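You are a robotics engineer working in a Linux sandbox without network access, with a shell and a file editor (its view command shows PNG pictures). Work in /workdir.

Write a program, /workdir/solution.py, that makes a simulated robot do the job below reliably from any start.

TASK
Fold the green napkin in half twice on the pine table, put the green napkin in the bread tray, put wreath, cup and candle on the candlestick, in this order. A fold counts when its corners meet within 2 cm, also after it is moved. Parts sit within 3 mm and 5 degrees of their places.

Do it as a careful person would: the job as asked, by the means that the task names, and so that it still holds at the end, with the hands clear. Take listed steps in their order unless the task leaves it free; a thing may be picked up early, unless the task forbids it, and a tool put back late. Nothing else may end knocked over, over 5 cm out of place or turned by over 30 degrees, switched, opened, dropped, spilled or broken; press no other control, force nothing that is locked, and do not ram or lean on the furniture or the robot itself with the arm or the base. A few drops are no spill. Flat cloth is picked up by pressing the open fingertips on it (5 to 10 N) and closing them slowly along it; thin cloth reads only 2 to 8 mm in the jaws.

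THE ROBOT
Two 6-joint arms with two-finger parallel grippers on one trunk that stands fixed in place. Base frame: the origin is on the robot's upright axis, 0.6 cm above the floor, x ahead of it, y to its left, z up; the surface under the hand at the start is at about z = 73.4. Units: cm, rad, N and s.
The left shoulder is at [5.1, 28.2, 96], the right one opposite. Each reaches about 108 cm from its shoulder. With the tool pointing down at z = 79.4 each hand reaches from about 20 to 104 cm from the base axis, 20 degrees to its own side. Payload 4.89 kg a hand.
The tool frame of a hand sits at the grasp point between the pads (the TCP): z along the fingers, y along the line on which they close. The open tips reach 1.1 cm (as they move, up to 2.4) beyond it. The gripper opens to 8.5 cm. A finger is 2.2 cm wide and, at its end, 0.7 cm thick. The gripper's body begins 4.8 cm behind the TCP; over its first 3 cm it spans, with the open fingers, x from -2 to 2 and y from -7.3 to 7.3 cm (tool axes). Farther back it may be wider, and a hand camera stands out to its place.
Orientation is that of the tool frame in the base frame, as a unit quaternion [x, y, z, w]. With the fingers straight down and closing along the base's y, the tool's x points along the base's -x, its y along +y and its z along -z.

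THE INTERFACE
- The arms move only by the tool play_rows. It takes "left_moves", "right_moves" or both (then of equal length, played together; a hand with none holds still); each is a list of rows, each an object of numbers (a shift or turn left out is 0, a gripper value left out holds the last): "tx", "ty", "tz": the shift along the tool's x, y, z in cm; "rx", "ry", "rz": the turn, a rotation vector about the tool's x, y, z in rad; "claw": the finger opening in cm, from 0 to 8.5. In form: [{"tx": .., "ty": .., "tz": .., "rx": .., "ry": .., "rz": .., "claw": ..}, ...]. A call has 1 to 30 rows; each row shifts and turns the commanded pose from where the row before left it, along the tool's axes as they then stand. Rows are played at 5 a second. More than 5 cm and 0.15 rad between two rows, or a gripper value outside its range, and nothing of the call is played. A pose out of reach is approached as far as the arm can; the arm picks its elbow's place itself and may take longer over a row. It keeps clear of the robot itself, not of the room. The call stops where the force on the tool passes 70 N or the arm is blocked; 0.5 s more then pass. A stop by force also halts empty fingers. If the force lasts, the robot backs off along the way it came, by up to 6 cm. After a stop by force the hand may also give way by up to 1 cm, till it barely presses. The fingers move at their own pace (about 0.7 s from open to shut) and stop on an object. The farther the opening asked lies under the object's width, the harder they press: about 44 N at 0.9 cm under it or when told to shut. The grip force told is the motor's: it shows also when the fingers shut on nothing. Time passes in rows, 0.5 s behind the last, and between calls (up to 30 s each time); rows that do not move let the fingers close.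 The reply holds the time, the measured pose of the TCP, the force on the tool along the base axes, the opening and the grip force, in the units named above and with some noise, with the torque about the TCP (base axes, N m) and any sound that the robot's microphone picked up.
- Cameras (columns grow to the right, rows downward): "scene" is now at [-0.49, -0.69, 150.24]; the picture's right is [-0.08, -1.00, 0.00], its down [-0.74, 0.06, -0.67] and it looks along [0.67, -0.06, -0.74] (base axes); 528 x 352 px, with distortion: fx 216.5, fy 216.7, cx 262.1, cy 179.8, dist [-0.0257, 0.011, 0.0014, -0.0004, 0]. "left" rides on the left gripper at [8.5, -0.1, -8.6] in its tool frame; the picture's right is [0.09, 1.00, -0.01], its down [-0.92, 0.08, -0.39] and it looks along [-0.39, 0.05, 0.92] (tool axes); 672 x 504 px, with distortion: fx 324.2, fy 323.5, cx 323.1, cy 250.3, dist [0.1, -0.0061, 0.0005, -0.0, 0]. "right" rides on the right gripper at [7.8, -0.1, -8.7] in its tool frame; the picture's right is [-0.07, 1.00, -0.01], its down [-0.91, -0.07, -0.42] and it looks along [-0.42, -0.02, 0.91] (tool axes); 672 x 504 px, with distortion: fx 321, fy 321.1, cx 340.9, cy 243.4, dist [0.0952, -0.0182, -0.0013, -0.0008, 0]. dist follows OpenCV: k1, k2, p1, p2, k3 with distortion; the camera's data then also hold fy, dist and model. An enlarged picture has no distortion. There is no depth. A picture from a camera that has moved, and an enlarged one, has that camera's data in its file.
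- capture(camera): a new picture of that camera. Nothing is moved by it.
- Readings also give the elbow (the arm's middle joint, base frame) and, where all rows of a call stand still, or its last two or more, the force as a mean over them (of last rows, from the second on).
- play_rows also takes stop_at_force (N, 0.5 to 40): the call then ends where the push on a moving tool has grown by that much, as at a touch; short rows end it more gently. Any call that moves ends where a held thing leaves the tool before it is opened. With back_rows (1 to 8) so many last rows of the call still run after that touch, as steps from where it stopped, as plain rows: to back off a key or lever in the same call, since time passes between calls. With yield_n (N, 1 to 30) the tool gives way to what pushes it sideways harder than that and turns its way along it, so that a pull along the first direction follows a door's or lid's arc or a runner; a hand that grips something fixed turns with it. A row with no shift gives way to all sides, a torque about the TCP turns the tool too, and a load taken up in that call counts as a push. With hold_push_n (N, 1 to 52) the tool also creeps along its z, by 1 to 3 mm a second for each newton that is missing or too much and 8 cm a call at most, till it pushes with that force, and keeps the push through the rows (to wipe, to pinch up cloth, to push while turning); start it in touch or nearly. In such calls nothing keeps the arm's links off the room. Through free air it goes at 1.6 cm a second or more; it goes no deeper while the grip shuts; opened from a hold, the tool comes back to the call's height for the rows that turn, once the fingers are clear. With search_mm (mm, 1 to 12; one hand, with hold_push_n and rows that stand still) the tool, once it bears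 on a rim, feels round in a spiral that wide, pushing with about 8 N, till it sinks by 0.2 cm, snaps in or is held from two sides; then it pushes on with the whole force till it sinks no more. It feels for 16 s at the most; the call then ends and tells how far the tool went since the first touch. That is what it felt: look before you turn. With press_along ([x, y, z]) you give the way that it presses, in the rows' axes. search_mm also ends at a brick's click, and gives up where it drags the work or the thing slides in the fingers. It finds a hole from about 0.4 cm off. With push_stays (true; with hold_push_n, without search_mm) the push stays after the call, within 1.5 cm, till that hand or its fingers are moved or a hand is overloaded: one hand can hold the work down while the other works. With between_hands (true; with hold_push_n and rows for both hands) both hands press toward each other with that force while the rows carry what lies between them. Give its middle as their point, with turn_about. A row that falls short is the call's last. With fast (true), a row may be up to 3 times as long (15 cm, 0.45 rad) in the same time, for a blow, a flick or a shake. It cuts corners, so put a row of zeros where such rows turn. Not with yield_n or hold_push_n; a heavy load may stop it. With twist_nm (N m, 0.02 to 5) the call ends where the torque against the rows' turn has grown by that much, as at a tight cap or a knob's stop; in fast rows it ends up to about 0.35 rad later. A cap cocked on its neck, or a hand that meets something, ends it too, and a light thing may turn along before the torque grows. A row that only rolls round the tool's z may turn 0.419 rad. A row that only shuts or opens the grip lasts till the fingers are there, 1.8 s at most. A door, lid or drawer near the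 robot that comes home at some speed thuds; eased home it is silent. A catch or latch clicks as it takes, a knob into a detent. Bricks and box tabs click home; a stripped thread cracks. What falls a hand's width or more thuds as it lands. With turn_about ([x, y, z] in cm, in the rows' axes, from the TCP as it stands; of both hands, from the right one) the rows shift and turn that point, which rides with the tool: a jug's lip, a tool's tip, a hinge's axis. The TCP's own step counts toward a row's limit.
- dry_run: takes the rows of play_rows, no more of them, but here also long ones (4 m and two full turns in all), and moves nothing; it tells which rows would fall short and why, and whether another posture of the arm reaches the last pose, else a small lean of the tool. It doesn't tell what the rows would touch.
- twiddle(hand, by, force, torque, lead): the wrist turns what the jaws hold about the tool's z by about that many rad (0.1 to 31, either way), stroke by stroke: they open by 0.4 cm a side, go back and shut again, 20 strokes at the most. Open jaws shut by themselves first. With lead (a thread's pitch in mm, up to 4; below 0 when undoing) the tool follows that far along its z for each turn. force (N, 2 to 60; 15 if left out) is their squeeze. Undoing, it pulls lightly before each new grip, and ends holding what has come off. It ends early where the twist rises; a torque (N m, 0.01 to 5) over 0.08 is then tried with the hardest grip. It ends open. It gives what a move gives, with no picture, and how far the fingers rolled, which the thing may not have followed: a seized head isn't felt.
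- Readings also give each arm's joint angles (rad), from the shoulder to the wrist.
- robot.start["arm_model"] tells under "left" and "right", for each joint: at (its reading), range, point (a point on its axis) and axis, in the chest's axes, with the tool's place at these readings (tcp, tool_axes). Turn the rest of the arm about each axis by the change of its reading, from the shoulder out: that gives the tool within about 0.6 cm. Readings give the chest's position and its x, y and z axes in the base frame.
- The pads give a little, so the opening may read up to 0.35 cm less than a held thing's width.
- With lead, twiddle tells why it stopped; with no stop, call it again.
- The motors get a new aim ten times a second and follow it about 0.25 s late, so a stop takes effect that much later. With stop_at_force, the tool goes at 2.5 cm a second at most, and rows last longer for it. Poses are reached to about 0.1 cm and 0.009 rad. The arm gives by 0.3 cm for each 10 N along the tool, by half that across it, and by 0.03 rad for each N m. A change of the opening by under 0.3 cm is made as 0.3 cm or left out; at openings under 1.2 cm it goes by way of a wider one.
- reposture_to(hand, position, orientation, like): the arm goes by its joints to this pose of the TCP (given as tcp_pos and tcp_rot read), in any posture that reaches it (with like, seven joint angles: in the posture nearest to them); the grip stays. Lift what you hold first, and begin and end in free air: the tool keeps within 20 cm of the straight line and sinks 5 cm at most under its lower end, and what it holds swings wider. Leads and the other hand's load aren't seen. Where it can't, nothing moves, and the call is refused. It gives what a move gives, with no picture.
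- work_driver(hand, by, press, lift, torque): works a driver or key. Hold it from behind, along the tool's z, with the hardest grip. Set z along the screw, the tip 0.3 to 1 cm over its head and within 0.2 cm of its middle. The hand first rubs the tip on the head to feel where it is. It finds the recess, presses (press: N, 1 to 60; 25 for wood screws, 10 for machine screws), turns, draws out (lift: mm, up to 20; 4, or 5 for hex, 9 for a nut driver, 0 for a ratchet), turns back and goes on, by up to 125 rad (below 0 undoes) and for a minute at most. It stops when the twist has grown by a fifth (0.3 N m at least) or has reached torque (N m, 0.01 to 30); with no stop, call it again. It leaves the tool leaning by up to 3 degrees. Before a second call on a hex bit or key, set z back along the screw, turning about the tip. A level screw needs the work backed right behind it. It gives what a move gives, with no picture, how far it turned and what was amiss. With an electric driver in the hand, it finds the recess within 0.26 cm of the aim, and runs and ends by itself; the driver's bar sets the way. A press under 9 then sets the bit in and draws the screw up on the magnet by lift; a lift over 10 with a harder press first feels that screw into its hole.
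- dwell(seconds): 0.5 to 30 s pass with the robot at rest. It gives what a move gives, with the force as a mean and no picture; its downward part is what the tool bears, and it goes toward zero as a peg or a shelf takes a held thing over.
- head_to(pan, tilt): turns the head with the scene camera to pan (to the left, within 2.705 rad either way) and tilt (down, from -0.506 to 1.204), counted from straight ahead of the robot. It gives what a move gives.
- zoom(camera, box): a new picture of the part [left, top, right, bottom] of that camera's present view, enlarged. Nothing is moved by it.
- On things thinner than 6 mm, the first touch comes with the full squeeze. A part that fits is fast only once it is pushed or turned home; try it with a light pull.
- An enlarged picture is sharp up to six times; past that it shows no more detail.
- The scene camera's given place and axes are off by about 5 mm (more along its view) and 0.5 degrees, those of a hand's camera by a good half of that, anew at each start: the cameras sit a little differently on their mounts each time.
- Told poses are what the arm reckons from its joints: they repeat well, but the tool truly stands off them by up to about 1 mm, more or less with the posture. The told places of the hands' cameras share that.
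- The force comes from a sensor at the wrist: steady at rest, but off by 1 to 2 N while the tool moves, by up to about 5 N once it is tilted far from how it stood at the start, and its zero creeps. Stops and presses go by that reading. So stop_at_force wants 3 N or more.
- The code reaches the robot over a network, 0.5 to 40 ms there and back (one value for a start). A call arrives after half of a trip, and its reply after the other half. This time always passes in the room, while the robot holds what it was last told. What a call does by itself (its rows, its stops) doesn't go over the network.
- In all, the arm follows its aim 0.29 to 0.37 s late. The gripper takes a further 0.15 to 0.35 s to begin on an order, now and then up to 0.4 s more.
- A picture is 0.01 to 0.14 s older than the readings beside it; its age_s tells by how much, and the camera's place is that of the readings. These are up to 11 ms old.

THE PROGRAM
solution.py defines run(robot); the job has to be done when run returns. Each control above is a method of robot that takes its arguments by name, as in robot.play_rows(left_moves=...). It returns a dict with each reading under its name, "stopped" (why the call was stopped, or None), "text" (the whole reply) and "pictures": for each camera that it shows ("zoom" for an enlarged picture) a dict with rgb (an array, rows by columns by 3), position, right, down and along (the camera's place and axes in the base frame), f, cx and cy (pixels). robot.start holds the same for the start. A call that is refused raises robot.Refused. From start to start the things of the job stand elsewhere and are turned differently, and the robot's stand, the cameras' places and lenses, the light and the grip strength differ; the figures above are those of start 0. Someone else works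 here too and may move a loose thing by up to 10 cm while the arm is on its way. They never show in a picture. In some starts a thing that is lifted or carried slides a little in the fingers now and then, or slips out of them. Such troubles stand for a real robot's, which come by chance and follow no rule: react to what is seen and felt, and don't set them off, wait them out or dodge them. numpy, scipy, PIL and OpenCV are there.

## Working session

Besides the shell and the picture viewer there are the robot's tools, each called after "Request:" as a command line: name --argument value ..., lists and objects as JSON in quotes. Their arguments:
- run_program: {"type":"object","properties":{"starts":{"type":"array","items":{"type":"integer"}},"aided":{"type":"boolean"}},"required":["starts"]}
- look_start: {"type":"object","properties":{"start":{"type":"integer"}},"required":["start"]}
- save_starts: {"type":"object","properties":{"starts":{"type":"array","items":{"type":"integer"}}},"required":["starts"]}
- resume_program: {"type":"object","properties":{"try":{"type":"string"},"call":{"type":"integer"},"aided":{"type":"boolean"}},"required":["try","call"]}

Start 0 reads:
time: 0.0
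left_tcp_pos: [49.74, 25.83, 106.74]
left_tcp_rot: [0.0, 1.0, 0.0, 0.001]
left_wrist_force: [0.0, 0.0, 0.0]
left_moment: [0.0, 0.0, 0.0]
left_finger_gap: 8.52
left_grasp_force: 0.1
left_joint angles: [0.063, -0.091, 0.0, 1.852, 1.761, 1.571, 0.063]
left_elbow: [2.11, 41.5, 138.3]
right_tcp_pos: [52.17, -20.5, 104.41]
right_tcp_rot: [0.0, 1.0, 0.0, 0.0]
right_wrist_force: [0.0, 0.0, 0.0]
right_moment: [0.0, 0.0, 0.0]
right_finger_gap: 8.52
right_grasp_force: 0.1
right_joint angles: [0.169, 0.03, 0.0, 1.796, 1.826, 1.571, 0.171]
right_elbow: [7.09, -41.12, 138.5]
chest position: [0.01, 0.0, 95.99]
chest axes: [[1.0, 0.0, 0.0], [0.0, 1.0, 0.0], [0.0, 0.0, 1.0]]
head pan, tilt: [-0.086, 0.834]
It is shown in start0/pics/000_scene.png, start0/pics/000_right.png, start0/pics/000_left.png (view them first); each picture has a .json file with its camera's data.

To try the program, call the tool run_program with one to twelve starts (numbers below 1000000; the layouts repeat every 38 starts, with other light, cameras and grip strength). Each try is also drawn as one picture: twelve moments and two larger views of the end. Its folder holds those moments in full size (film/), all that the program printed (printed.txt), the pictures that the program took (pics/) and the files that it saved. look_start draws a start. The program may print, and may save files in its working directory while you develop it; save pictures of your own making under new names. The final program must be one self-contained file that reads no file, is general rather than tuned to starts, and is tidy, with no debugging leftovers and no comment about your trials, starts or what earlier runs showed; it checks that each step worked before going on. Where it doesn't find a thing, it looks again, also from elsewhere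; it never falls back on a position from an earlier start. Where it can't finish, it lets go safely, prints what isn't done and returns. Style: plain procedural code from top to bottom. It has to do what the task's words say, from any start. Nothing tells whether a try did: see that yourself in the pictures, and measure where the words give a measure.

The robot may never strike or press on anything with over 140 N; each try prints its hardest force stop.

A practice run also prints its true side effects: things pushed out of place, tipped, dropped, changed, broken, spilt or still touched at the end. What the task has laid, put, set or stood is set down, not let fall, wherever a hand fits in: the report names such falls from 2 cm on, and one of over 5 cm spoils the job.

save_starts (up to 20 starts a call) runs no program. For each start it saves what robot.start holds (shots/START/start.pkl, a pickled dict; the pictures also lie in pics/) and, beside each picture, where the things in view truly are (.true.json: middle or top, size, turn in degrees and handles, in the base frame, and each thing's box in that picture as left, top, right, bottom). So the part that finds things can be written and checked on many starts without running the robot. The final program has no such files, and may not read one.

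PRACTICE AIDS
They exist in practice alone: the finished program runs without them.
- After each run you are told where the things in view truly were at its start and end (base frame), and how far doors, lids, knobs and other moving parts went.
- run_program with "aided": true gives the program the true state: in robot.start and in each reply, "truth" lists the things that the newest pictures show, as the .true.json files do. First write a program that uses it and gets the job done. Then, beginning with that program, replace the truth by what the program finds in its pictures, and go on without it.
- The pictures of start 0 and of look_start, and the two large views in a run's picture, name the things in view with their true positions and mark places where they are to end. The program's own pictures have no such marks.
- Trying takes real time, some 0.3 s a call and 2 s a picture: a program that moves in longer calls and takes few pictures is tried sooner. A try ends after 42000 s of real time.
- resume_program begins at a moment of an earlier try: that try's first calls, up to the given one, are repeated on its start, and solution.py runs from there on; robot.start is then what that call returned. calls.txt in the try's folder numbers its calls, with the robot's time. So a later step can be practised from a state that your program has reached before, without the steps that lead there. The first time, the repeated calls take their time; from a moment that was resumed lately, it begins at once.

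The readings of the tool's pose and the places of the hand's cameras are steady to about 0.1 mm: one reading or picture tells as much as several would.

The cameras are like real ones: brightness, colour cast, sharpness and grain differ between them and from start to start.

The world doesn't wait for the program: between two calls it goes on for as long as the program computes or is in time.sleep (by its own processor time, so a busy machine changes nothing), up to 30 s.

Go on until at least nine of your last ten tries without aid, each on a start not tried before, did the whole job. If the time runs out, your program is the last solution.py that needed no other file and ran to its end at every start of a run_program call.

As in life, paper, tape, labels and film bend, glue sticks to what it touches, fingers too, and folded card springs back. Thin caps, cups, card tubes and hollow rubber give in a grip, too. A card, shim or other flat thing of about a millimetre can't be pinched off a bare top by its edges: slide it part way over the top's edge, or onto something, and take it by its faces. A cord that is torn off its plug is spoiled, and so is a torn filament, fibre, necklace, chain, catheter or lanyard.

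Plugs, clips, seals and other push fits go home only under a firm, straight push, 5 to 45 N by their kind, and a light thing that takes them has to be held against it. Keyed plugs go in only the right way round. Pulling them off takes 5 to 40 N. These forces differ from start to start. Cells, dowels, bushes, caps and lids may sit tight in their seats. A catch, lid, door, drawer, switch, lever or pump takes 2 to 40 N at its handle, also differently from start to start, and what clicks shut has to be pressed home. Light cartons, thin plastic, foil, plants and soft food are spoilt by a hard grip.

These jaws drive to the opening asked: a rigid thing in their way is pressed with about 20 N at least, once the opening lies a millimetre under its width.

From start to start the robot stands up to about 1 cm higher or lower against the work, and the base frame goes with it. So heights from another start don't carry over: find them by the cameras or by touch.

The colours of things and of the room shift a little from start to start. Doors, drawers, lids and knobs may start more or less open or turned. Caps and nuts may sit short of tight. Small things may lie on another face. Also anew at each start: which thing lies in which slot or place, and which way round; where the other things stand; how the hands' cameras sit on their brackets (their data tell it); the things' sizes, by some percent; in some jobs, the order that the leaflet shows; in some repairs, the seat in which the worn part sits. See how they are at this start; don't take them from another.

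```bash
cd /workdir; ls -laR . | head -50; cat start0/pics/*.json; nproc; free -g; python3 -c "import cv2, scipy, numpy; print(cv2.__version__, scipy.__version__, numpy.__version__)"; pip list 2>/dev/null
```

```text
.:
total 16
drwxr-xr-x  4 agent agent 4096 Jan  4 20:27 .
drwxr-xr-x 22 root  root  4096 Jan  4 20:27 ..
drwxr-xr-x  2 agent agent 4096 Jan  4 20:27 pics
drwxr-xr-x  3 agent agent 4096 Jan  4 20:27 start0

./pics:
total 8
drwxr-xr-x 2 agent agent 4096 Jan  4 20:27 .
drwxr-xr-x 4 agent agent 4096 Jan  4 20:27 ..

./start0:
total 12
drwxr-xr-x 3 agent agent 4096 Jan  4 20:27 .
drwxr-xr-x 4 agent agent 4096 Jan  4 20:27 ..
drwxr-xr-x 2 agent agent 4096 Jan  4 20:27 pics

./start0/pics:
total 1160
drwxr-xr-x 2 agent agent   4096 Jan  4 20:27 .
drwxr-xr-x 3 agent agent   4096 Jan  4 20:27 ..
-rw-r--r-- 1 agent agent    267 Jan  1  1970 000_left.json
-rw-r--r-- 1 agent agent 475935 Jan  1  1970 000_left.png
-rw-r--r-- 1 agent agent    277 Jan  1  1970 000_right.json
-rw-r--r-- 1 agent agent 386706 Jan  1  1970 000_right.png
-rw-r--r-- 1 agent agent    274 Jan  1  1970 000_scene.json
-rw-r--r-- 1 agent agent 297190 Jan  1  1970 000_scene.png
{"position": [41.34, 25.94, 115.31], "right": [-0.0915, 0.9957, 0.0149], "down": [0.9154, 0.0781, 0.3948], "along": [0.392, 0.0498, -0.9186], "f": 324.2, "cx": 323.1, "cy": 250.3, "fy": 323.5, "dist": [0.1, -0.0061, 0.0005, -0.0, 0], "model": "radial", "age_s": 0.03}{"position": [44.33, -20.62, 113.08], "right": [0.0742, 0.9971, 0.0127], "down": [0.9052, -0.0728, 0.4187], "along": [0.4185, -0.0195, -0.908], "f": 321.0, "cx": 340.9, "cy": 243.4, "fy": 321.1, "dist": [0.0952, -0.0182, -0.0013, -0.0008, 0], "model": "radial", "age_s": 0.021}{"position": [-0.49, -0.69, 150.24], "right": [-0.0848, -0.9964, 0.0], "down": [-0.7384, 0.0628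, -0.6714], "along": [0.669, -0.0569, -0.7411], "f": 216.5, "cx": 262.1, "cy": 179.8, "fy": 216.7, "dist": [-0.0257, 0.011, 0.0014, -0.0004, 0], "model": "radial", "age_s": 0.026}2
               total        used        free      shared  buff/cache   available
Mem:               3           0           3           0           0           3
Swap:              0           0           0
4.12.0 1.16.1 2.3.5
```

View /workdir/start0/pics/000_scene.png

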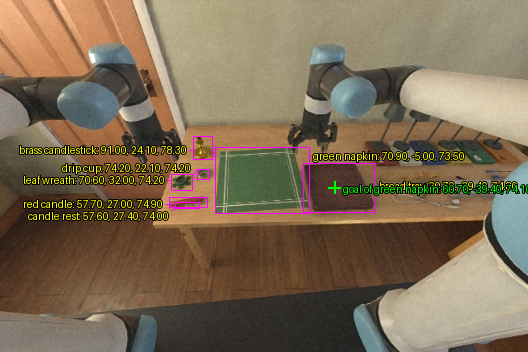

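View /workdir/start0/pics/000_right.png

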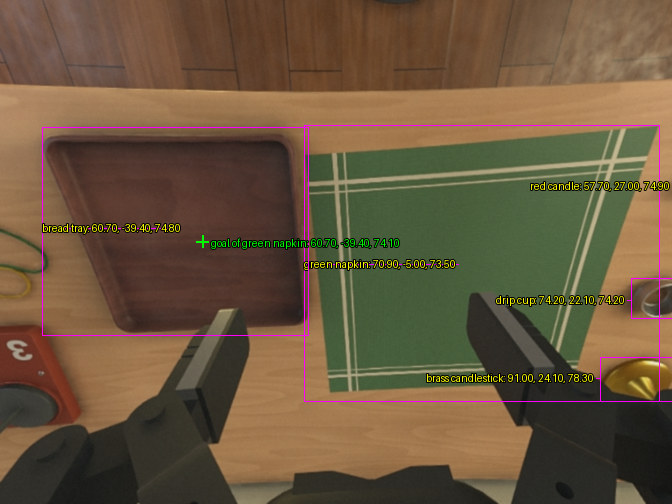

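View /workdir/start0/pics/000_left.png

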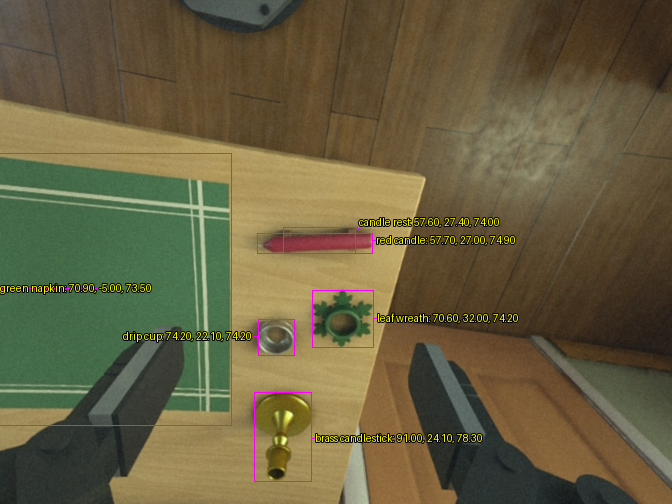

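Request:
save_starts --starts '[0,1,2,3,4,5,6,7,8,9,10,11,12,13,14,15,16,17,18,19]'

```text
shots/0: start.pkl, pics/000_scene.true.json, pics/000_right.true.json, pics/000_left.true.json
shots/1: start.pkl, pics/000_scene.true.json, pics/000_right.true.json, pics/000_left.true.json
shots/2: start.pkl, pics/000_scene.true.json, pics/000_right.true.json, pics/000_left.true.json
shots/3: start.pkl, pics/000_scene.true.json, pics/000_right.true.json, pics/000_left.true.json
shots/4: start.pkl, pics/000_scene.true.json, pics/000_right.true.json, pics/000_left.true.json
shots/5: start.pkl, pics/000_scene.true.json, pics/000_right.true.json, pics/000_left.true.json
shots/6: start.pkl, pics/000_scene.true.json, pics/000_right.true.json, pics/000_left.true.json
shots/7: start.pkl, pics/000_scene.true.json, pics/000_right.true.json, pics/000_left.true.json
shots/8: start.pkl, pics/000_scene.true.json, pics/000_right.true.json, pics/000_left.true.json
shots/9: start.pkl, pics/000_scene.true.json, pics/000_right.true.json, pics/000_left.true.json
shots/10: start.pkl, pics/000_scene.true.json, pics/000_right.true.json, pics/000_left.true.json
shots/11: start.pkl, pics/000_scene.true.json, pics/000_right.true.json, pics/000_left.true.json
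shots/12: start.pkl, pics/000_scene.true.json, pics/000_right.true.json, pics/000_left.true.json
shots/13: start.pkl, pics/000_scene.true.json, pics/000_right.true.json, pics/000_left.true.json
shots/14: start.pkl, pics/000_scene.true.json, pics/000_right.true.json, pics/000_left.true.json
shots/15: start.pkl, pics/000_scene.true.json, pics/000_right.true.json, pics/000_left.true.json
shots/16: start.pkl, pics/000_scene.true.json, pics/000_right.true.json, pics/000_left.true.json
shots/17: start.pkl, pics/000_scene.true.json, pics/000_right.true.json, pics/000_left.true.json
shots/18: start.pkl, pics/000_scene.true.json, pics/000_right.true.json, pics/000_left.true.json
shots/19: start.pkl, pics/000_scene.true.json, pics/000_right.true.json, pics/000_left.true.json
```

```bash
cd /workdir; ls shots/0 shots/0/pics; cat shots/0/pics/000_scene.true.json; echo; python3 -c "
import pickle
d=pickle.load(open('shots/0/start.pkl','rb'))
for k,v in d.items():
    if k=='pictures':
        for c,p in v.items(): print(c,{a:(b if a!='rgb' else b.shape) for a,b in p.items()})
    else: print(k,':',v)
"
```

```text
shots/0:
pics
start.pkl

shots/0/pics:
000_left.json
000_left.png
000_left.true.json
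000_right.json
000_right.png
000_right.true.json
000_scene.json
000_scene.png
000_scene.true.json
{"time_s": 0.0, "things": [{"name": "green napkin", "centre": [70.9, -5.0, 73.5], "corners": [[50.8, -24.9, 73.5], [90.8, -25.2, 73.5], [91.1, 14.8, 73.5], [51.1, 15.1, 73.5]], "top_z": 73.5, "own_corners": [[51.1, 15.1, 73.5], [50.8, -24.9, 73.5], [90.8, -25.2, 73.5], [91.1, 14.8, 73.5]], "lies_open": 1.0, "box": [215, 147, 309, 213]}, {"name": "pine table", "top": [77.3, -55.2, 73.4], "size": [68.0, 185.0], "yaw": 177.0}, {"name": "bread tray", "top": [60.7, -39.4, 74.1], "size": [25.0, 25.0], "yaw": -92.0}, {"name": "brass candlestick", "centre": [91.0, 24.1, 78.3], "size": [9.8, 9.8, 9.8], "yaw": -118.0, "tilt": 0, "foot_top_z": [73.4, 83.2], "box": [193, 136, 212, 159]}, {"name": "leaf wreath", "centre": [70.6, 32.0, 74.2], "size": [9.2, 10.6, 1.6], "yaw": -85.0, "tilt": 0, "foot_top_z": [73.4, 75.0], "box": [171, 174, 192, 190]}, {"name": "drip cup", "centre": [74.2, 22.1, 74.2], "size": [5.5, 5.5, 1.6], "yaw": -80.0, "tilt": 0, "foot_top_z": [73.4, 75.0], "box": [197, 169, 209, 179]}, {"name": "red candle", "centre": [57.7, 27.0, 74.9], "size": [2.1, 2.1, 14.5], "yaw": 93.0, "tilt": 90, "foot_top_z": [73.8, 75.9], "box": [169, 197, 207, 207]}, {"name": "candle rest", "centre": [57.6, 27.4, 74.0], "size": [9.8, 3.1, 1.1], "yaw": -82.0, "tilt": 0, "foot_top_z": [73.4, 74.5], "box": [175, 202, 199, 208]}, {"name": "bread tray", "centre": [60.7, -39.4, 74.8], "size": [26.2, 26.2, 2.7], "yaw": -92.0, "tilt": 0, "foot_top_z": [73.4, 76.1], "box": [303, 163, 375, 212]}]}
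stopped : None
text : time: 0.0
left_tcp_pos: [49.74, 25.83, 106.74]
left_tcp_rot: [0.0, 1.0, 0.0, 0.001]
left_wrist_force: [0.0, 0.0, 0.0]
left_moment: [0.0, 0.0, 0.0]
left_finger_gap: 8.52
left_grasp_force: 0.1
left_joint angles: [0.063, -0.091, 0.0, 1.852, 1.761, 1.571, 0.063]
left_elbow: [2.11, 41.5, 138.3]
right_tcp_pos: [52.17, -20.5, 104.41]
right_tcp_rot: [0.0, 1.0, 0.0, 0.0]
right_wrist_force: [0.0, 0.0, 0.0]
right_moment: [0.0, 0.0, 0.0]
right_finger_gap: 8.52
right_grasp_force: 0.1
right_joint angles: [0.169, 0.03, 0.0, 1.796, 1.826, 1.571, 0.171]
right_elbow: [7.09, -41.12, 138.5]
chest position: [0.01, 0.0, 95.99]
chest axes: [[1.0, 0.0, 0.0], [0.0, 1.0, 0.0], [0.0, 0.0, 1.0]]
head pan, tilt: [-0.086, 0.834]
time : 0.0
left_tcp_pos : [49.74, 25.83, 106.74]
left_tcp_rot : [0.0, 1.0, 0.0, 0.001]
left_wrist_force : [0.0, 0.0, 0.0]
left_moment : [0.0, 0.0, 0.0]
left_finger_gap : 8.52
left_grasp_force : 0.1
left_joint angles : [0.063, -0.091, 0.0, 1.852, 1.761, 1.571, 0.063]
left_elbow : [2.11, 41.5, 138.3]
right_tcp_pos : [52.17, -20.5, 104.41]
right_tcp_rot : [0.0, 1.0, 0.0, 0.0]
right_wrist_force : [0.0, 0.0, 0.0]
right_moment : [0.0, 0.0, 0.0]
right_finger_gap : 8.52
right_grasp_force : 0.1
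right_joint angles : [0.169, 0.03, 0.0, 1.796, 1.826, 1.571, 0.171]
right_elbow : [7.09, -41.12, 138.5]
chest position : [0.01, 0.0, 95.99]
chest axes : [[1.0, 0.0, 0.0], [0.0, 1.0, 0.0], [0.0, 0.0, 1.0]]
head pan, tilt : [-0.086, 0.834]
scene {'position': array([ -0.49,  -0.69, 150.24]), 'right': array([-0.0848, -0.9964,  0.    ]), 'down': array([-0.7384,  0.0628, -0.6714]), 'along': array([ 0.669 , -0.0569, -0.7411]), 'f': 216.5, 'cx': 262.1, 'cy': 179.8, 'fy': 216.7, 'dist': array([-0.0257,  0.011 ,  0.0014, -0.0004,  0.    ]), 'model': 'radial', 'age_s': 0.026, 'rgb': (352, 528, 3)}
right {'position': array([ 44.33, -20.62, 113.08]), 'right': array([0.0742, 0.9971, 0.0127]), 'down': array([ 0.9052, -0.0728,  0.4187]), 'along': array([ 0.4185, -0.0195, -0.908 ]), 'f': 321.0, 'cx': 340.9, 'cy': 243.4, 'fy': 321.1, 'dist': array([ 0.0952, -0.0182, -0.0013, -0.0008,  0.    ]), 'model': 'radial', 'age_s': 0.021, 'rgb': (504, 672, 3)}
left {'position': array([ 41.34,  25.94, 115.31]), 'right': array([-0.0915,  0.9957,  0.0149]), 'down': array([0.9154, 0.0781, 0.3948]), 'along': array([ 0.392 ,  0.0498, -0.9186]), 'f': 324.2, 'cx': 323.1, 'cy': 250.3, 'fy': 323.5, 'dist': array([ 0.1   , -0.0061,  0.0005, -0.    ,  0.    ]), 'model': 'radial', 'age_s': 0.03, 'rgb': (504, 672, 3)}
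arm_model : {'left': {'at': [0.06248, -0.09093, 0.0, 1.8511, 1.76104, 1.57027, 0.06266], 'range': [[-2.96706, 2.96706], [-1.65806, 1.95477], [0.0, 0.0], [0.03491, 2.86234], [-1.15192, 4.76475], [-2.96706, 2.96706], [-3.05433, 3.05433]], 'point': [[6.0, 42.0, 0.0], [5.14, 28.23, 0.0], [5.14, 28.23, 0.0], [2.11, 41.54, 42.32], [40.53, 39.14, 34.95], [39.74, 26.46, 34.95], [49.73, 25.83, 24.96]], 'axis': [[0.0, 0.0, -1.0], [0.0625, 0.998, 0.0], [0.0, 0.0, 0.0], [0.0625, 0.998, 0.0], [-0.0625, -0.998, 0.0], [0.998, -0.0625, 0.001], [-0.001, 0.0006, 1.0]], 'slides': [False, False, False, False, False, False, False], 'tcp': [49.74, 25.82, 10.75], 'tool_axes': [[-1.0, -0.0002, -0.001], [-0.0002, 1.0, -0.0006], [0.001, -0.0006, -1.0]]}, 'right': {'at': [0.17017, 0.02897, 0.0, 1.79629, 1.82544, 1.57115, 0.17034], 'range': [[-2.96706, 2.96706], [-1.65806, 1.95477], [0.0, 0.0], [0.03491, 2.86234], [-1.15192, 4.76475], [-2.96706, 2.96706], [-3.05433, 3.05433]], 'point': [[6.0, -42.0, 0.0], [3.66, -28.4, 0.0], [3.66, -28.4, 0.0], [7.1, -41.1, 42.48], [44.49, -34.68, 32.61], [42.34, -22.16, 32.61], [52.19, -20.47, 22.61]], 'axis': [[0.0, 0.0, 1.0], [-0.1693, 0.9856, 0.0], [0.0, 0.0, 0.0], [-0.1693, 0.9856, 0.0], [0.1693, -0.9856, 0.0], [-0.9856, -0.1693, -0.0001], [0.0002, -0.0003, -1.0]], 'slides': [False, False, False, False, False, False, False], 'tcp': [52.2, -20.48, 8.41], 'tool_axes': [[-1.0, 0.0001, -0.0002], [0.0001, 1.0, -0.0003], [0.0002, -0.0003, -1.0]]}}
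```

Request:
save_starts --starts '[20,21,22,23,24,25,26,27,28,29,30,31,32,33,34,35,36,37]'

```text
shots/20: start.pkl, pics/000_scene.true.json, pics/000_right.true.json, pics/000_left.true.json
shots/21: start.pkl, pics/000_scene.true.json, pics/000_right.true.json, pics/000_left.true.json
shots/22: start.pkl, pics/000_scene.true.json, pics/000_right.true.json, pics/000_left.true.json
shots/23: start.pkl, pics/000_scene.true.json, pics/000_right.true.json, pics/000_left.true.json
shots/24: start.pkl, pics/000_scene.true.json, pics/000_right.true.json, pics/000_left.true.json
shots/25: start.pkl, pics/000_scene.true.json, pics/000_right.true.json, pics/000_left.true.json
shots/26: start.pkl, pics/000_scene.true.json, pics/000_right.true.json, pics/000_left.true.json
shots/27: start.pkl, pics/000_scene.true.json, pics/000_right.true.json, pics/000_left.true.json
shots/28: start.pkl, pics/000_scene.true.json, pics/000_right.true.json, pics/000_left.true.json
shots/29: start.pkl, pics/000_scene.true.json, pics/000_right.true.json, pics/000_left.true.json
shots/30: start.pkl, pics/000_scene.true.json, pics/000_right.true.json, pics/000_left.true.json
shots/31: start.pkl, pics/000_scene.true.json, pics/000_right.true.json, pics/000_left.true.json
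shots/32: start.pkl, pics/000_scene.true.json, pics/000_right.true.json, pics/000_left.true.json
shots/33: start.pkl, pics/000_scene.true.json, pics/000_right.true.json, pics/000_left.true.json
shots/34: start.pkl, pics/000_scene.true.json, pics/000_right.true.json, pics/000_left.true.json
shots/35: start.pkl, pics/000_scene.true.json, pics/000_right.true.json, pics/000_left.true.json
shots/36: start.pkl, pics/000_scene.true.json, pics/000_right.true.json, pics/000_left.true.json
shots/37: start.pkl, pics/000_scene.true.json, pics/000_right.true.json, pics/000_left.true.json
```

```bash
cd /workdir; mkdir -p dev; cat > dev/tr.py <<'E'
import json,pickle
def truth(s):
    out={}
    for c in ['scene','left','right']:
        for t in json.load(open(f'/workdir/shots/{s}/pics/000_{c}.true.json'))['things']:
            n=t['name']+('_top' if 'top' in t else '')
            out.setdefault(n,t)
    return out
def start(s): return pickle.load(open(f'/workdir/shots/{s}/start.pkl','rb'))
E
cd dev; python3 -c "
from tr import *
for s in range(38):
    T=truth(s); d=start(s)
    print('==',s,d['left_tcp_pos'],d['right_tcp_pos'],d['head pan, tilt'])
    for n,t in T.items():
        if 'corners' in t: print('   ',n,t['centre'],t['corners'])
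        else: print('   ',n,t.get('centre',t.get('top')),t['size'],t['yaw'],t.get('tilt'))
" > all.txt; head -120 all.txt; python3 -c "
from tr import *
import numpy as np, cv2
ims=[start(s)['pictures']['scene']['rgb'] for s in range(38)]
for k in range(0,38,12):
    sub=ims[k:k+12]
    while len(sub)<12: sub.append(sub[0]*0)
    cv2.imwrite(f'm{k}.png',np.vstack([np.hstack(sub[i:i+3]) for i in range(0,12,3)])[:,:,::-1])
"
```

```text
== 0 [49.74, 25.83, 106.74] [52.17, -20.5, 104.41] [-0.086, 0.834]
    green napkin [70.9, -5.0, 73.5] [[50.8, -24.9, 73.5], [90.8, -25.2, 73.5], [91.1, 14.8, 73.5], [51.1, 15.1, 73.5]]
    pine table_top [77.3, -55.2, 73.4] [68.0, 185.0] 177.0 None
    bread tray_top [60.7, -39.4, 74.1] [25.0, 25.0] -92.0 None
    brass candlestick [91.0, 24.1, 78.3] [9.8, 9.8, 9.8] -118.0 0
    leaf wreath [70.6, 32.0, 74.2] [9.2, 10.6, 1.6] -85.0 0
    drip cup [74.2, 22.1, 74.2] [5.5, 5.5, 1.6] -80.0 0
    red candle [57.7, 27.0, 74.9] [2.1, 2.1, 14.5] 93.0 90
    candle rest [57.6, 27.4, 74.0] [9.8, 3.1, 1.1] -82.0 0
    bread tray [60.7, -39.4, 74.8] [26.2, 26.2, 2.7] -92.0 0
== 1 [67.81, 31.68, 100.18] [62.05, -19.01, 99.48] [-0.098, 0.871]
    green napkin [61.0, -8.6, 73.7] [[79.9, -29.7, 73.7], [82.1, 10.3, 73.7], [42.1, 12.4, 73.7], [39.9, -27.5, 73.7]]
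    pine table_top [70.7, -57.9, 73.7] [68.0, 185.0] -179.0 None
    bread tray_top [61.2, -45.1, 74.3] [25.1, 25.1] -93.0 None
    brass candlestick [86.4, 24.8, 78.4] [9.4, 9.4, 9.4] 29.0 0
    leaf wreath [55.1, 27.6, 74.5] [8.8, 10.2, 1.5] 87.0 0
    drip cup [59.6, 18.5, 74.5] [5.3, 5.3, 1.5] -94.0 0
    red candle [43.2, 25.6, 75.0] [2.0, 2.0, 14.0] -42.0 88
    bread tray [61.2, -45.1, 74.9] [26.2, 26.2, 2.4] -93.0 0
    candle rest [42.6, 25.4, 74.2] [9.4, 3.0, 1.0] -63.0 0
== 2 [64.7, 43.26, 103.06] [52.8, -18.65, 106.95] [-0.098, 0.892]
    green napkin [56.6, -6.2, 74.6] [[75.9, -26.9, 74.6], [77.3, 13.1, 74.6], [37.3, 14.5, 74.6], [35.9, -25.5, 74.6]]
    pine table_top [68.8, -56.2, 74.6] [68.0, 185.0] 180.0 None
    bread tray_top [60.9, -41.1, 75.2] [24.8, 24.8] -98.0 None
    brass candlestick [78.9, 25.1, 79.4] [9.6, 9.6, 9.6] 0.0 0
    leaf wreath [50.8, 29.5, 75.3] [9.0, 10.4, 1.5] 59.0 0
    drip cup [65.1, 21.8, 75.3] [5.4, 5.4, 1.5] -69.0 0
    red candle [40.9, 24.0, 76.0] [2.1, 2.1, 14.3] 95.0 90
    bread tray [60.9, -41.1, 75.9] [25.9, 25.9, 2.6] -98.0 0
    candle rest [40.9, 24.4, 75.1] [9.6, 3.1, 1.1] -85.0 0Traceback (most recent call last):
  File "<string>", line 8, in <module>
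    else: print('   ',n,t.get('centre',t.get('top')),t['size'],t['yaw'],t.get('tilt'))
                                                     ~^^^^^^^^
KeyError: 'size'
```

View /workdir/dev/m0.png

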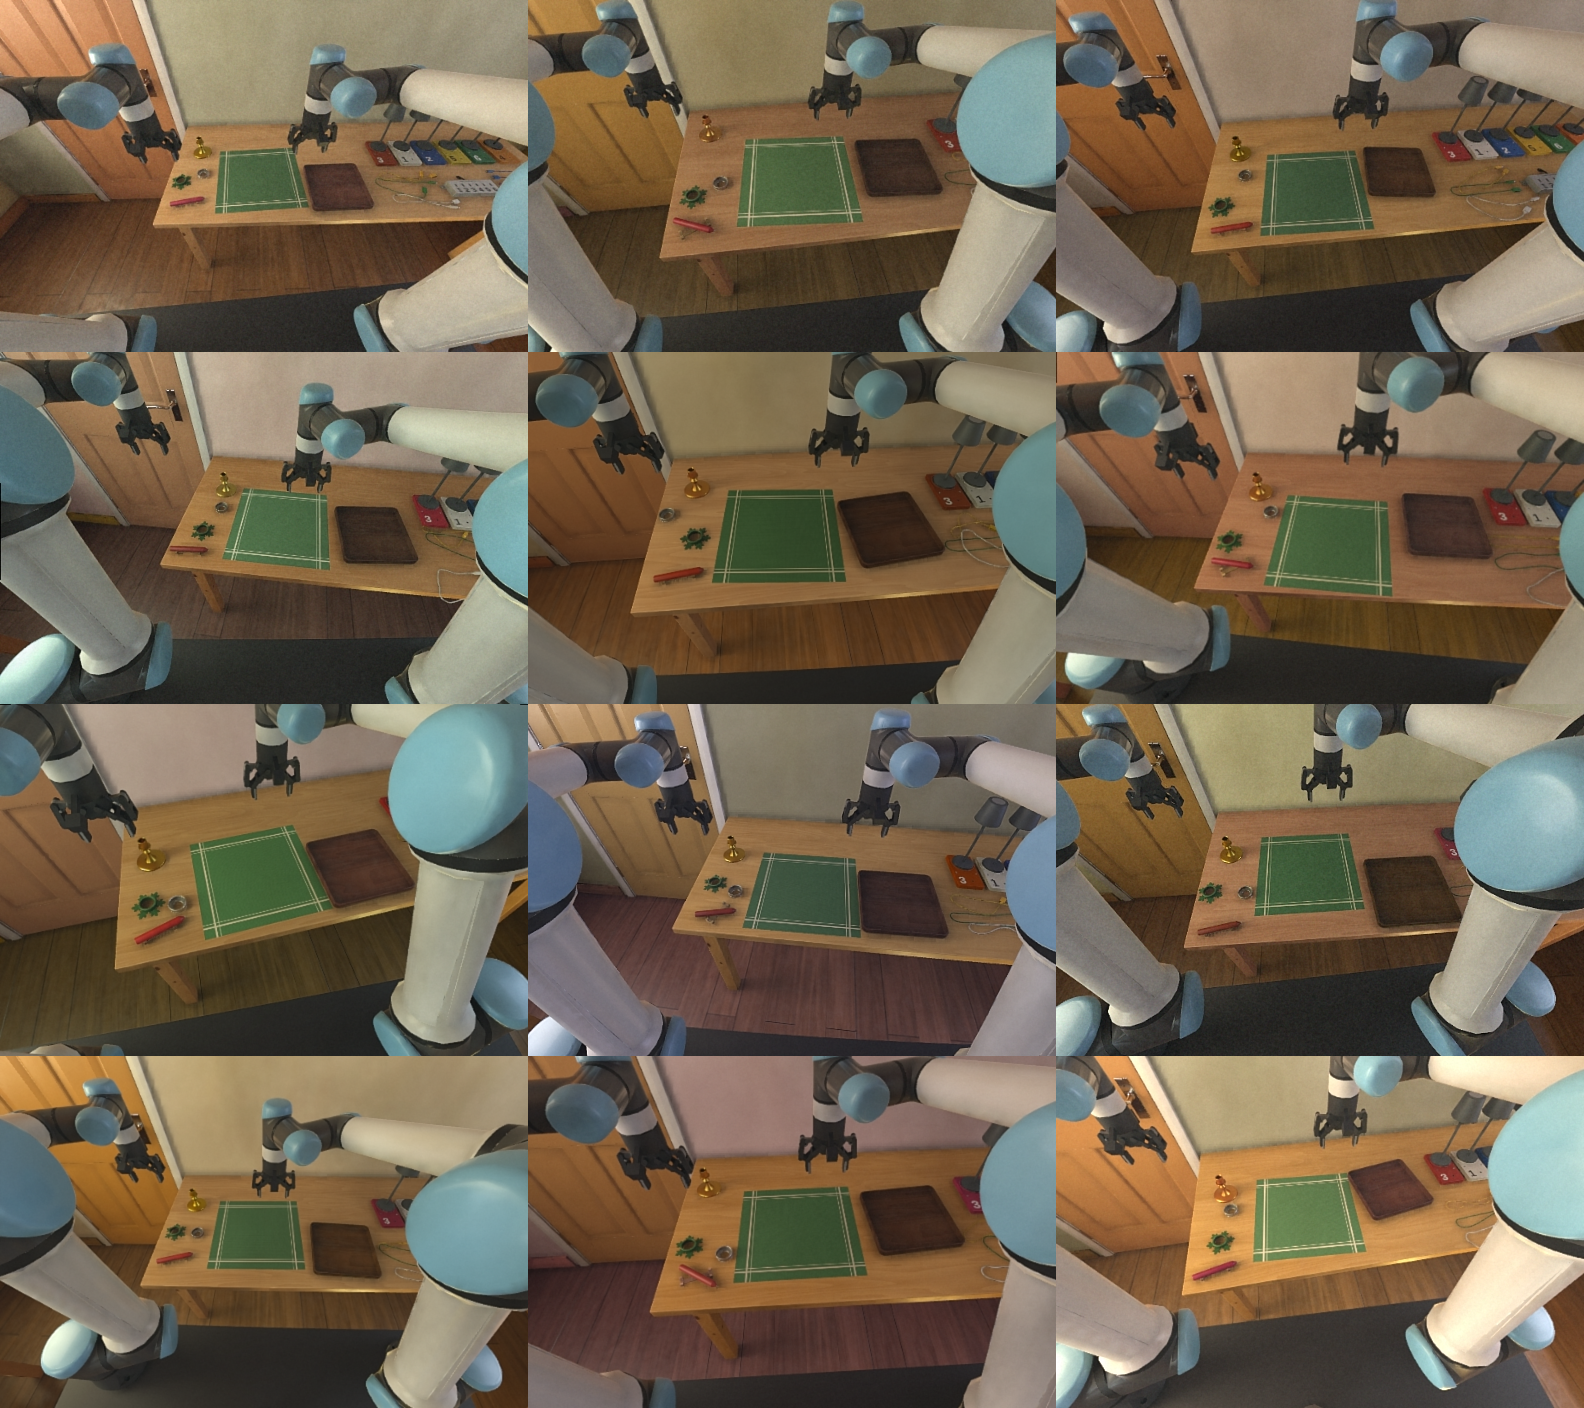

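```bash
cd /workdir/dev; python3 -c "
from tr import *
import numpy as np
for s in range(38):
    T=truth(s); d=start(s)
    n=T['green napkin']; c=np.array(n['corners']); e=c[1]-c[0]; a=(np.degrees(np.arctan2(e[1],e[0]))+45)%90-45
    f=lambda k:'%s y%d'%(T[k]['centre'][:2],T[k]['yaw']) if k in T else None
    print(s,'nap',n['centre'],'%.0f %.1f'%(a,np.linalg.norm(e)),'tab',T['pine table_top']['top'][:2],T['pine table_top']['yaw'],'tray',f('bread tray'),T['bread tray']['size'][1:],'stick',T['brass candlestick']['centre'][:2],T['brass candlestick']['size'][0],'wr',T['leaf wreath']['centre'][:2],'cup',T['drip cup']['centre'][:2],T['drip cup']['tilt'],T['leaf wreath']['tilt'],'can',f('red candle'),T['red candle']['tilt'],'rest',T['candle rest']['yaw'] if 'candle rest' in T else None)
print(set(k for s in range(38) for k in truth(s)))
"
```

```text
0 nap [70.9, -5.0, 73.5] -0 40.0 tab [77.3, -55.2] 177.0 tray [60.7, -39.4] y-92 [26.2, 2.7] stick [91.0, 24.1] 9.8 wr [70.6, 32.0] cup [74.2, 22.1] 0 0 can [57.7, 27.0] y93 90 rest -82.0
1 nap [61.0, -8.6, 73.7] -3 40.1 tab [70.7, -57.9] -179.0 tray [61.2, -45.1] y-93 [26.2, 2.4] stick [86.4, 24.8] 9.4 wr [55.1, 27.6] cup [59.6, 18.5] 0 0 can [43.2, 25.6] y-42 88 rest -63.0
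2 nap [56.6, -6.2, 74.6] -2 40.0 tab [68.8, -56.2] 180.0 tray [60.9, -41.1] y-98 [25.9, 2.6] stick [78.9, 25.1] 9.6 wr [50.8, 29.5] cup [65.1, 21.8] 0 0 can [40.9, 24.0] y95 90 rest -85.0
3 nap [63.4, -2.4, 73.5] -7 40.1 tab [67.5, -54.2] 173.0 tray [57.4, -39.8] y-91 [27.9, 2.6] stick [83.8, 23.2] 9.8 wr [59.1, 29.4] cup [71.7, 23.6] 0 0 can [49.2, 32.6] y88 90 rest -92.0
4 nap [62.1, -0.1, 73.4] -2 40.0 tab [72.6, -49.8] -178.0 tray [61.0, -36.7] y-81 [28.1, 2.5] stick [83.7, 31.3] 9.8 wr [59.7, 28.1] cup [70.2, 39.7] 0 0 can [45.4, 30.3] y101 90 rest -79.0Traceback (most recent call last):
  File "<string>", line 8, in <module>
    print(s,'nap',n['centre'],'%.0f %.1f'%(a,np.linalg.norm(e)),'tab',T['pine table_top']['top'][:2],T['pine table_top']['yaw'],'tray',f('bread tray'),T['bread tray']['size'][1:],'stick',T['brass candlestick']['centre'][:2],T['brass candlestick']['size'][0],'wr',T['leaf wreath']['centre'][:2],'cup',T['drip cup']['centre'][:2],T['drip cup']['tilt'],T['leaf wreath']['tilt'],'can',f('red candle'),T['red candle']['tilt'],'rest',T['candle rest']['yaw'] if 'candle rest' in T else None)
                                                                                                                                                       ~^^^^^^^^^^^^^^
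KeyError: 'bread tray'
```

```bash
cd /workdir/dev; python3 -c "
from tr import *
import numpy as np
for s in range(38):
    T=truth(s); d=start(s)
    n=T['green napkin']; c=np.array(n['corners']); e=c[1]-c[0]; a=(np.degrees(np.arctan2(e[1],e[0]))+45)%90-45
    def f(k,yaw=True):
        if k not in T: return '-'
        p=T[k].get('centre',T[k].get('top'))
        return '%.0f,%.0f'%tuple(p[:2])+(' y%d'%T[k]['yaw'] if yaw else '')+(' t%d'%T[k]['tilt'] if T[k].get('tilt') else '')
    print(s,'nap %.0f,%.0f,%.1f'%tuple(n['centre']),'a%.0f %.1f'%(a,np.linalg.norm(e)),'| tab',f('pine table_top'),'| tray',f('bread tray_top'),T['bread tray_top']['size'][0] if 'bread tray_top' in T else 0,'| st',f('brass candlestick',0),T['brass candlestick']['size'][0],'| wr',f('leaf wreath',0),'| cup',f('drip cup',0),'| can',f('red candle'),'| rest',f('candle rest'))
print(set(k for s in range(38) for k in truth(s)))
"
```

```text
0 nap 71,-5,73.5 a-0 40.0 | tab 77,-55 y177 | tray 61,-39 y-92 25.0 | st 91,24 9.8 | wr 71,32 | cup 74,22 | can 58,27 y93 t90 | rest 58,27 y-82
1 nap 61,-9,73.7 a-3 40.1 | tab 71,-58 y-179 | tray 61,-45 y-93 25.1 | st 86,25 9.4 | wr 55,28 | cup 60,18 | can 43,26 y-42 t88 | rest 43,25 y-63
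2 nap 57,-6,74.6 a-2 40.0 | tab 69,-56 y180 | tray 61,-41 y-98 24.8 | st 79,25 9.6 | wr 51,30 | cup 65,22 | can 41,24 y95 t90 | rest 41,24 y-85
3 nap 63,-2,73.5 a-7 40.1 | tab 68,-54 y173 | tray 57,-40 y-91 26.7 | st 84,23 9.8 | wr 59,29 | cup 72,24 | can 49,33 y88 t90 | rest 49,33 y-92
4 nap 62,-0,73.4 a-2 40.0 | tab 73,-50 y-178 | tray 61,-37 y-81 26.9 | st 84,31 9.8 | wr 60,28 | cup 70,40 | can 45,30 y101 t90 | rest 45,31 y-79
5 nap 53,5,74.1 a0 40.0 | tab 70,-45 y-177 | tray 63,-34 y-88 26.7 | st 73,36 9.6 | wr 48,41 | cup 63,30 | can 39,37 y-172 t88 | rest 39,36 y-53
6 nap 61,-7,73.0 a6 40.0 | tab 76,-55 y-176 | tray 57,-42 y-84 27.2 | st 73,28 10.0 | wr 54,28 | cup 52,18 | can 44,23 y23 t90 | rest 44,24 y-67
7 nap 69,1,73.8 a-2 40.0 | tab 79,-49 y177 | tray 64,-33 y-92 27.6 | st 88,33 9.6 | wr 70,37 | cup 66,28 | can 55,32 y-169 t90 | rest 56,32 y-26
8 nap 60,-4,73.1 a-2 40.0 | tab 64,-54 y178 | tray 46,-42 y-92 28.9 | st 71,28 9.6 | wr 52,34 | cup 51,20 | can 37,28 y99 t90 | rest 37,28 y-81
9 nap 60,5,74.7 a1 40.0 | tab 67,-44 y-179 | tray 50,-32 y-93 25.3 | st 76,37 9.8 | wr 58,43 | cup 57,32 | can 44,38 y-163 t90 | rest 43,39 y-73
10 nap 64,0,74.1 a1 40.0 | tab 71,-51 y-180 | tray 65,-38 y-85 26.9 | st 85,34 9.3 | wr 58,36 | cup 54,24 | can 46,30 y59 t90 | rest 46,31 y-73
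11 nap 57,-4,73.6 a-1 40.0 | tab 69,-53 y-177 | tray 65,-40 y-77 25.7 | st 70,28 9.7 | wr 47,28 | cup 61,25 | can 35,28 y-164 t90 | rest 35,28 y-74
12 nap 64,9,74.3 a-1 40.0 | tab 75,-44 y179 | tray 68,-30 y-90 28.0 | st 89,40 9.4 | wr 61,35 | cup 75,42 | can 51,36 y-171 t90 | rest 51,36 y-80
13 nap 77,6,73.2 a5 40.0 | tab 85,-44 y-176 | tray 77,-30 y-85 26.4 | st 88,36 9.3 | wr 64,41 | cup 66,33 | can 50,36 y89 t90 | rest 50,37 y-91
14 nap 64,5,73.3 a2 39.9 | tab 74,-44 y179 | tray 70,-32 y-99 27.8 | st 89,33 9.3 | wr 60,36 | cup 74,30 | can 47,40 y87 t90 | rest 47,40 y-93
15 nap 65,-1,74.7 a-3 39.9 | tab 72,-50 y178 | tray 67,-37 y-85 27.3 | st 78,38 9.7 | wr 61,37 | cup 63,27 | can 48,33 y-11 t90 | rest 49,33 y-155
16 nap 70,-9,75.0 a-3 40.0 | tab 68,-59 y174 | tray 62,-46 y-89 26.0 | st 87,25 9.9 | wr 58,26 | cup 75,29 | can 48,22 y-97 t90 | rest 48,22 y-57
17 nap 62,-4,73.3 a-7 40.0 | tab 69,-55 y174 | tray 55,-40 y-94 27.5 | st 90,23 9.3 | wr 76,23 | cup 62,25 | can 48,28 y170 t90 | rest 48,28 y-100
18 nap 64,-2,74.1 a-3 40.0 | tab 70,-51 y177 | tray 56,-36 y-95 27.3 | st 79,26 9.6 | wr 56,38 | cup 59,26 | can 47,32 y170 t90 | rest 48,32 y-43
19 nap 72,-10,73.3 a4 40.0 | tab 83,-60 y-180 | tray 64,-49 y-88 26.5 | st 93,26 9.6 | wr 73,26 | cup 74,16 | can 54,23 y71 t93 | rest 55,24 y-60
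20 nap 59,8,74.1 a0 40.0 | tab 68,-42 y-178 | tray 50,-30 y-92 27.4 | st 84,39 9.9 | wr 48,46 | cup 65,33 | can 39,42 y92 t90 | rest 39,42 y-88
21 nap 53,7,74.6 a2 40.0 | tab 68,-43 y-179 | tray 50,-29 y-86 27.5 | st 73,35 9.8 | wr 52,44 | cup 51,35 | can 37,35 y164 t90 | rest 37,36 y-63
22 nap 70,-5,74.5 a-5 40.0 | tab 70,-56 y174 | tray 55,-43 y-100 28.0 | st 90,27 9.6 | wr 78,27 | cup 63,21 | can 56,28 y-28 t92 | rest 57,29 y-73
23 nap 70,-6,73.8 a-3 40.1 | tab 77,-58 y177 | tray 66,-44 y-87 28.9 | st 97,19 9.8 | wr 78,28 | cup 81,17 | can 65,23 y-160 t90 | rest 64,23 y-69
24 nap 59,3,73.3 a10 40.0 | tab 69,-47 y-175 | tray 64,-32 y-84 25.5 | st 81,40 9.4 | wr 42,30 | cup 59,33 | can 34,35 y88 t90 | rest 34,35 y-92
25 nap 61,0,74.3 a1 40.0 | tab 68,-49 y180 | tray 52,-36 y-98 25.7 | st 79,32 9.4 | wr 54,34 | cup 68,29 | can 39,33 y87 t90 | rest 39,34 y-132
26 nap 73,16,74.0 a8 40.0 | tab 87,-32 y-174 | tray 73,-21 y-80 25.2 | st 82,48 9.5 | wr 63,52 | cup 71,43 | can 48,46 y101 t90 | rest 48,46 y-79
27 nap 61,-6,74.1 a-7 40.0 | tab 63,-56 y174 | tray 59,-42 y-107 25.0 | st 78,25 9.8 | wr 56,29 | cup 61,19 | can 44,26 y-115 t88 | rest 44,26 y-164
28 nap 67,5,74.9 a-3 40.0 | tab 74,-47 y177 | tray 70,-31 y-90 26.5 | st 74,32 9.4 | wr 63,38 | cup 60,28 | can 47,37 y96 t90 | rest 47,38 y-84
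29 nap 73,-5,74.5 a4 40.0 | tab 80,-56 y-179 | tray 74,-42 y-86 28.2 | st 82,22 9.9 | wr 61,30 | cup 68,19 | can 51,27 y-98 t90 | rest 51,27 y-54
30 nap 51,8,73.9 a5 39.9 | tab 68,-43 y-176 | tray 58,-31 y-87 28.6 | st 78,34 9.7 | wr 46,36 | cup 61,37 | can 32,35 y91 t90 | rest 32,35 y-89
31 nap 62,-12,74.9 a-2 39.9 | tab 68,-62 y177 | tray 53,-48 y-94 28.2 | st 88,3 9.4 | wr 65,27 | cup 72,15 | can 46,20 y-176 t90 | rest 46,21 y-138
32 nap 59,-6,73.1 a-5 40.0 | tab 67,-55 y178 | tray 56,-40 y-93 26.5 | st 78,28 9.4 | wr 58,30 | cup 60,20 | can 40,30 y159 t90 | rest 41,31 y-69
33 nap 59,-10,74.9 a-1 40.0 | tab 68,-59 y178 | tray 59,-46 y-90 25.9 | st 80,21 9.7 | wr 54,26 | cup 55,16 | can 40,23 y86 t90 | rest 40,23 y-94
34 nap 72,2,73.2 a3 40.0 | tab 84,-47 y-178 | tray 64,-33 y-84 26.8 | st 88,31 9.5 | wr 63,31 | cup 74,31 | can 50,31 y46 t90 | rest 50,32 y-89
35 nap 68,-6,75.0 a-5 39.9 | tab 72,-56 y174 | tray 65,-42 y-101 28.6 | st 93,25 9.4 | wr 67,30 | cup 77,21 | can 56,28 y77 t90 | rest 56,28 y-103
36 nap 69,3,74.3 a-2 39.9 | tab 77,-47 y177 | tray 76,-32 y-92 26.9 | st 82,40 9.8 | wr 68,39 | cup 68,30 | can 55,37 y-83 t90 | rest 55,37 y-44
37 nap 63,-9,74.4 a-3 40.0 | tab 64,-61 y179 | tray 52,-45 y-92 25.4 | st 88,16 9.7 | wr 52,23 | cup 72,18 | can 38,23 y-111 t90 | rest 38,23 y-160
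{'pine table_top', 'bread tray', 'door lever', 'brass candlestick', 'candle rest', 'leaf wreath', 'green napkin', 'bread tray_top', 'red candle', 'drip cup'}
```

```bash
cd /workdir/dev; cat > lib0.py <<'E'
import pickle, json
import numpy as np
import cv2
from scipy.spatial.transform import Rotation as Rot

DOWN = np.diag([-1.0, 1.0, -1.0])
S = {}

def rz(a): return Rot.from_rotvec([0, 0, a]).as_matrix()
def ry(a): return Rot.from_rotvec([0, a, 0]).as_matrix()
def rx(a): return Rot.from_rotvec([a, 0, 0]).as_matrix()

def note(r):
    S['r'] = r
    if 'truth' in r:
        for t in (r['truth']['things'] if isinstance(r['truth'], dict) else r['truth']):
            S.setdefault('T', {})[t['name'] + ('_top' if 'top' in t else '')] = t
    return r

def pose(h):
    r = S['r']
    return np.array(r[h + '_tcp_pos'], float), Rot.from_quat(r[h + '_tcp_rot']).as_matrix()

def rows_for(p, R, path):
    out = []
    for q, Q, c in path:
        t = R.T @ (q - p); w = Rot.from_matrix(R.T @ Q).as_rotvec()
        row = dict(zip(['tx', 'ty', 'tz', 'rx', 'ry', 'rz'], [float(v) for v in (*t, *w)]))
        if c is not None: row['claw'] = float(c)
        out.append(row); p, R = q, Q
    return out

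def play(robot, paths, **kw):
    rows = {h: rows_for(*pose(h), path) for h, path in paths.items()}
    n = len(next(iter(rows.values())))
    for i in range(0, n, 30):
        r = note(robot.play_rows(**{h + '_moves': v[i:i + 30] for h, v in rows.items()}, **kw))
        if r['stopped']:
            print('stopped:', r['stopped']); break
    return r

def line(p, R, q, Q, n, c=None):
    w = Rot.from_matrix(R.T @ Q).as_rotvec()
    return [(p + (q - p) * k / n, R @ Rot.from_rotvec(w * k / n).as_matrix(), c) for k in range(1, n + 1)]

def move(robot, goals, step=4.5, turn=0.14, claw=None, **kw):
    n = 1
    for h, (q, Q) in goals.items():
        p, R = pose(h)
        n = max(n, int(np.ceil(np.linalg.norm(np.array(q) - p) / step)), int(np.ceil(Rot.from_matrix(R.T @ Q).magnitude() / turn)))
    return play(robot, {h: line(*pose(h), np.array(q, float), Q, n, claw) for h, (q, Q) in goals.items()}, **kw)

def snap(robot, cam, name, box=None):
    r = robot.capture(camera=cam) if box is None else robot.zoom(camera=cam, box=box)
    if 'left_tcp_pos' in r: note(r)
    p = r['pictures'][cam if box is None else 'zoom']
    pickle.dump({'pic': p, 'truth': r.get('truth'), 'r': {k: v for k, v in S['r'].items() if k.startswith(('left_', 'right_'))}}, open(name + '.pkl', 'wb'))
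    return p

def show(tag, hs=('left', 'right')):
    r = S['r']
    for h in hs:
        print(tag, 't', r['time'], h, r[h + '_tcp_pos'], 'F', r[h + '_wrist_force'], 'M', r[h + '_moment'], 'gap', r[h + '_finger_gap'], r[h + '_grasp_force'])
E
cat > e1.py <<'E'

def run(robot):
    note(robot.start)
    print(robot.start.keys())
    print(robot.start['truth'])
    T = S['T']
    z0 = T['pine table_top']['top'][2]
    def look(pt, R, d, name):
        cam = np.array([8.5, -0.1, -8.6]); al = np.array([-0.39, 0.05, 0.92])
        q = np.array(pt) - R @ (cam + al * d) - R @ np.array([0.2 * d, 0, 0])
        r = move(robot, {'left': (q, R)})
        print(name, q, r['text'], r.keys(), r['pictures'].keys())
        p = snap(robot, 'left', name)
        v = np.array(pt) - p['position']
        u = p['cx'] + p['f'] * (v @ p['right']) / (v @ p['along']); w = p['cy'] + p['f'] * (v @ p['down']) / (v @ p['along'])
        s = 7 * p['f'] / d
        p = snap(robot, 'left', name + '_z', [int(u - s * 4 / 3), int(max(0, w - s)), int(u + s * 4 / 3), int(w + s)])
        print({k: (v if k != 'rgb' else v.shape) for k, v in p.items()})
    look(T['leaf wreath']['centre'], DOWN, 20, 'wreath')
    look(T['drip cup']['centre'], DOWN, 20, 'cup')
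    look(T['red candle']['centre'], DOWN, 20, 'candle')
    move(robot, {'left': ([60, 26, z0 + 25], DOWN)})
    look(np.array(T['brass candlestick']['centre']) + [0, 0, 4], DOWN, 20, 'stick')
    R = ry(-0.9) @ DOWN
    move(robot, {'left': ([70, 26, z0 + 30], R)})
    look(T['brass candlestick']['centre'], R, 30, 'stick_side')
    look(T['drip cup']['centre'], R, 36, 'cup_side')
    move(robot, {'left': ([60, 26, z0 + 30], DOWN)})
E
cat lib0.py e1.py > ../solution.py
```

```text
(no output)
```

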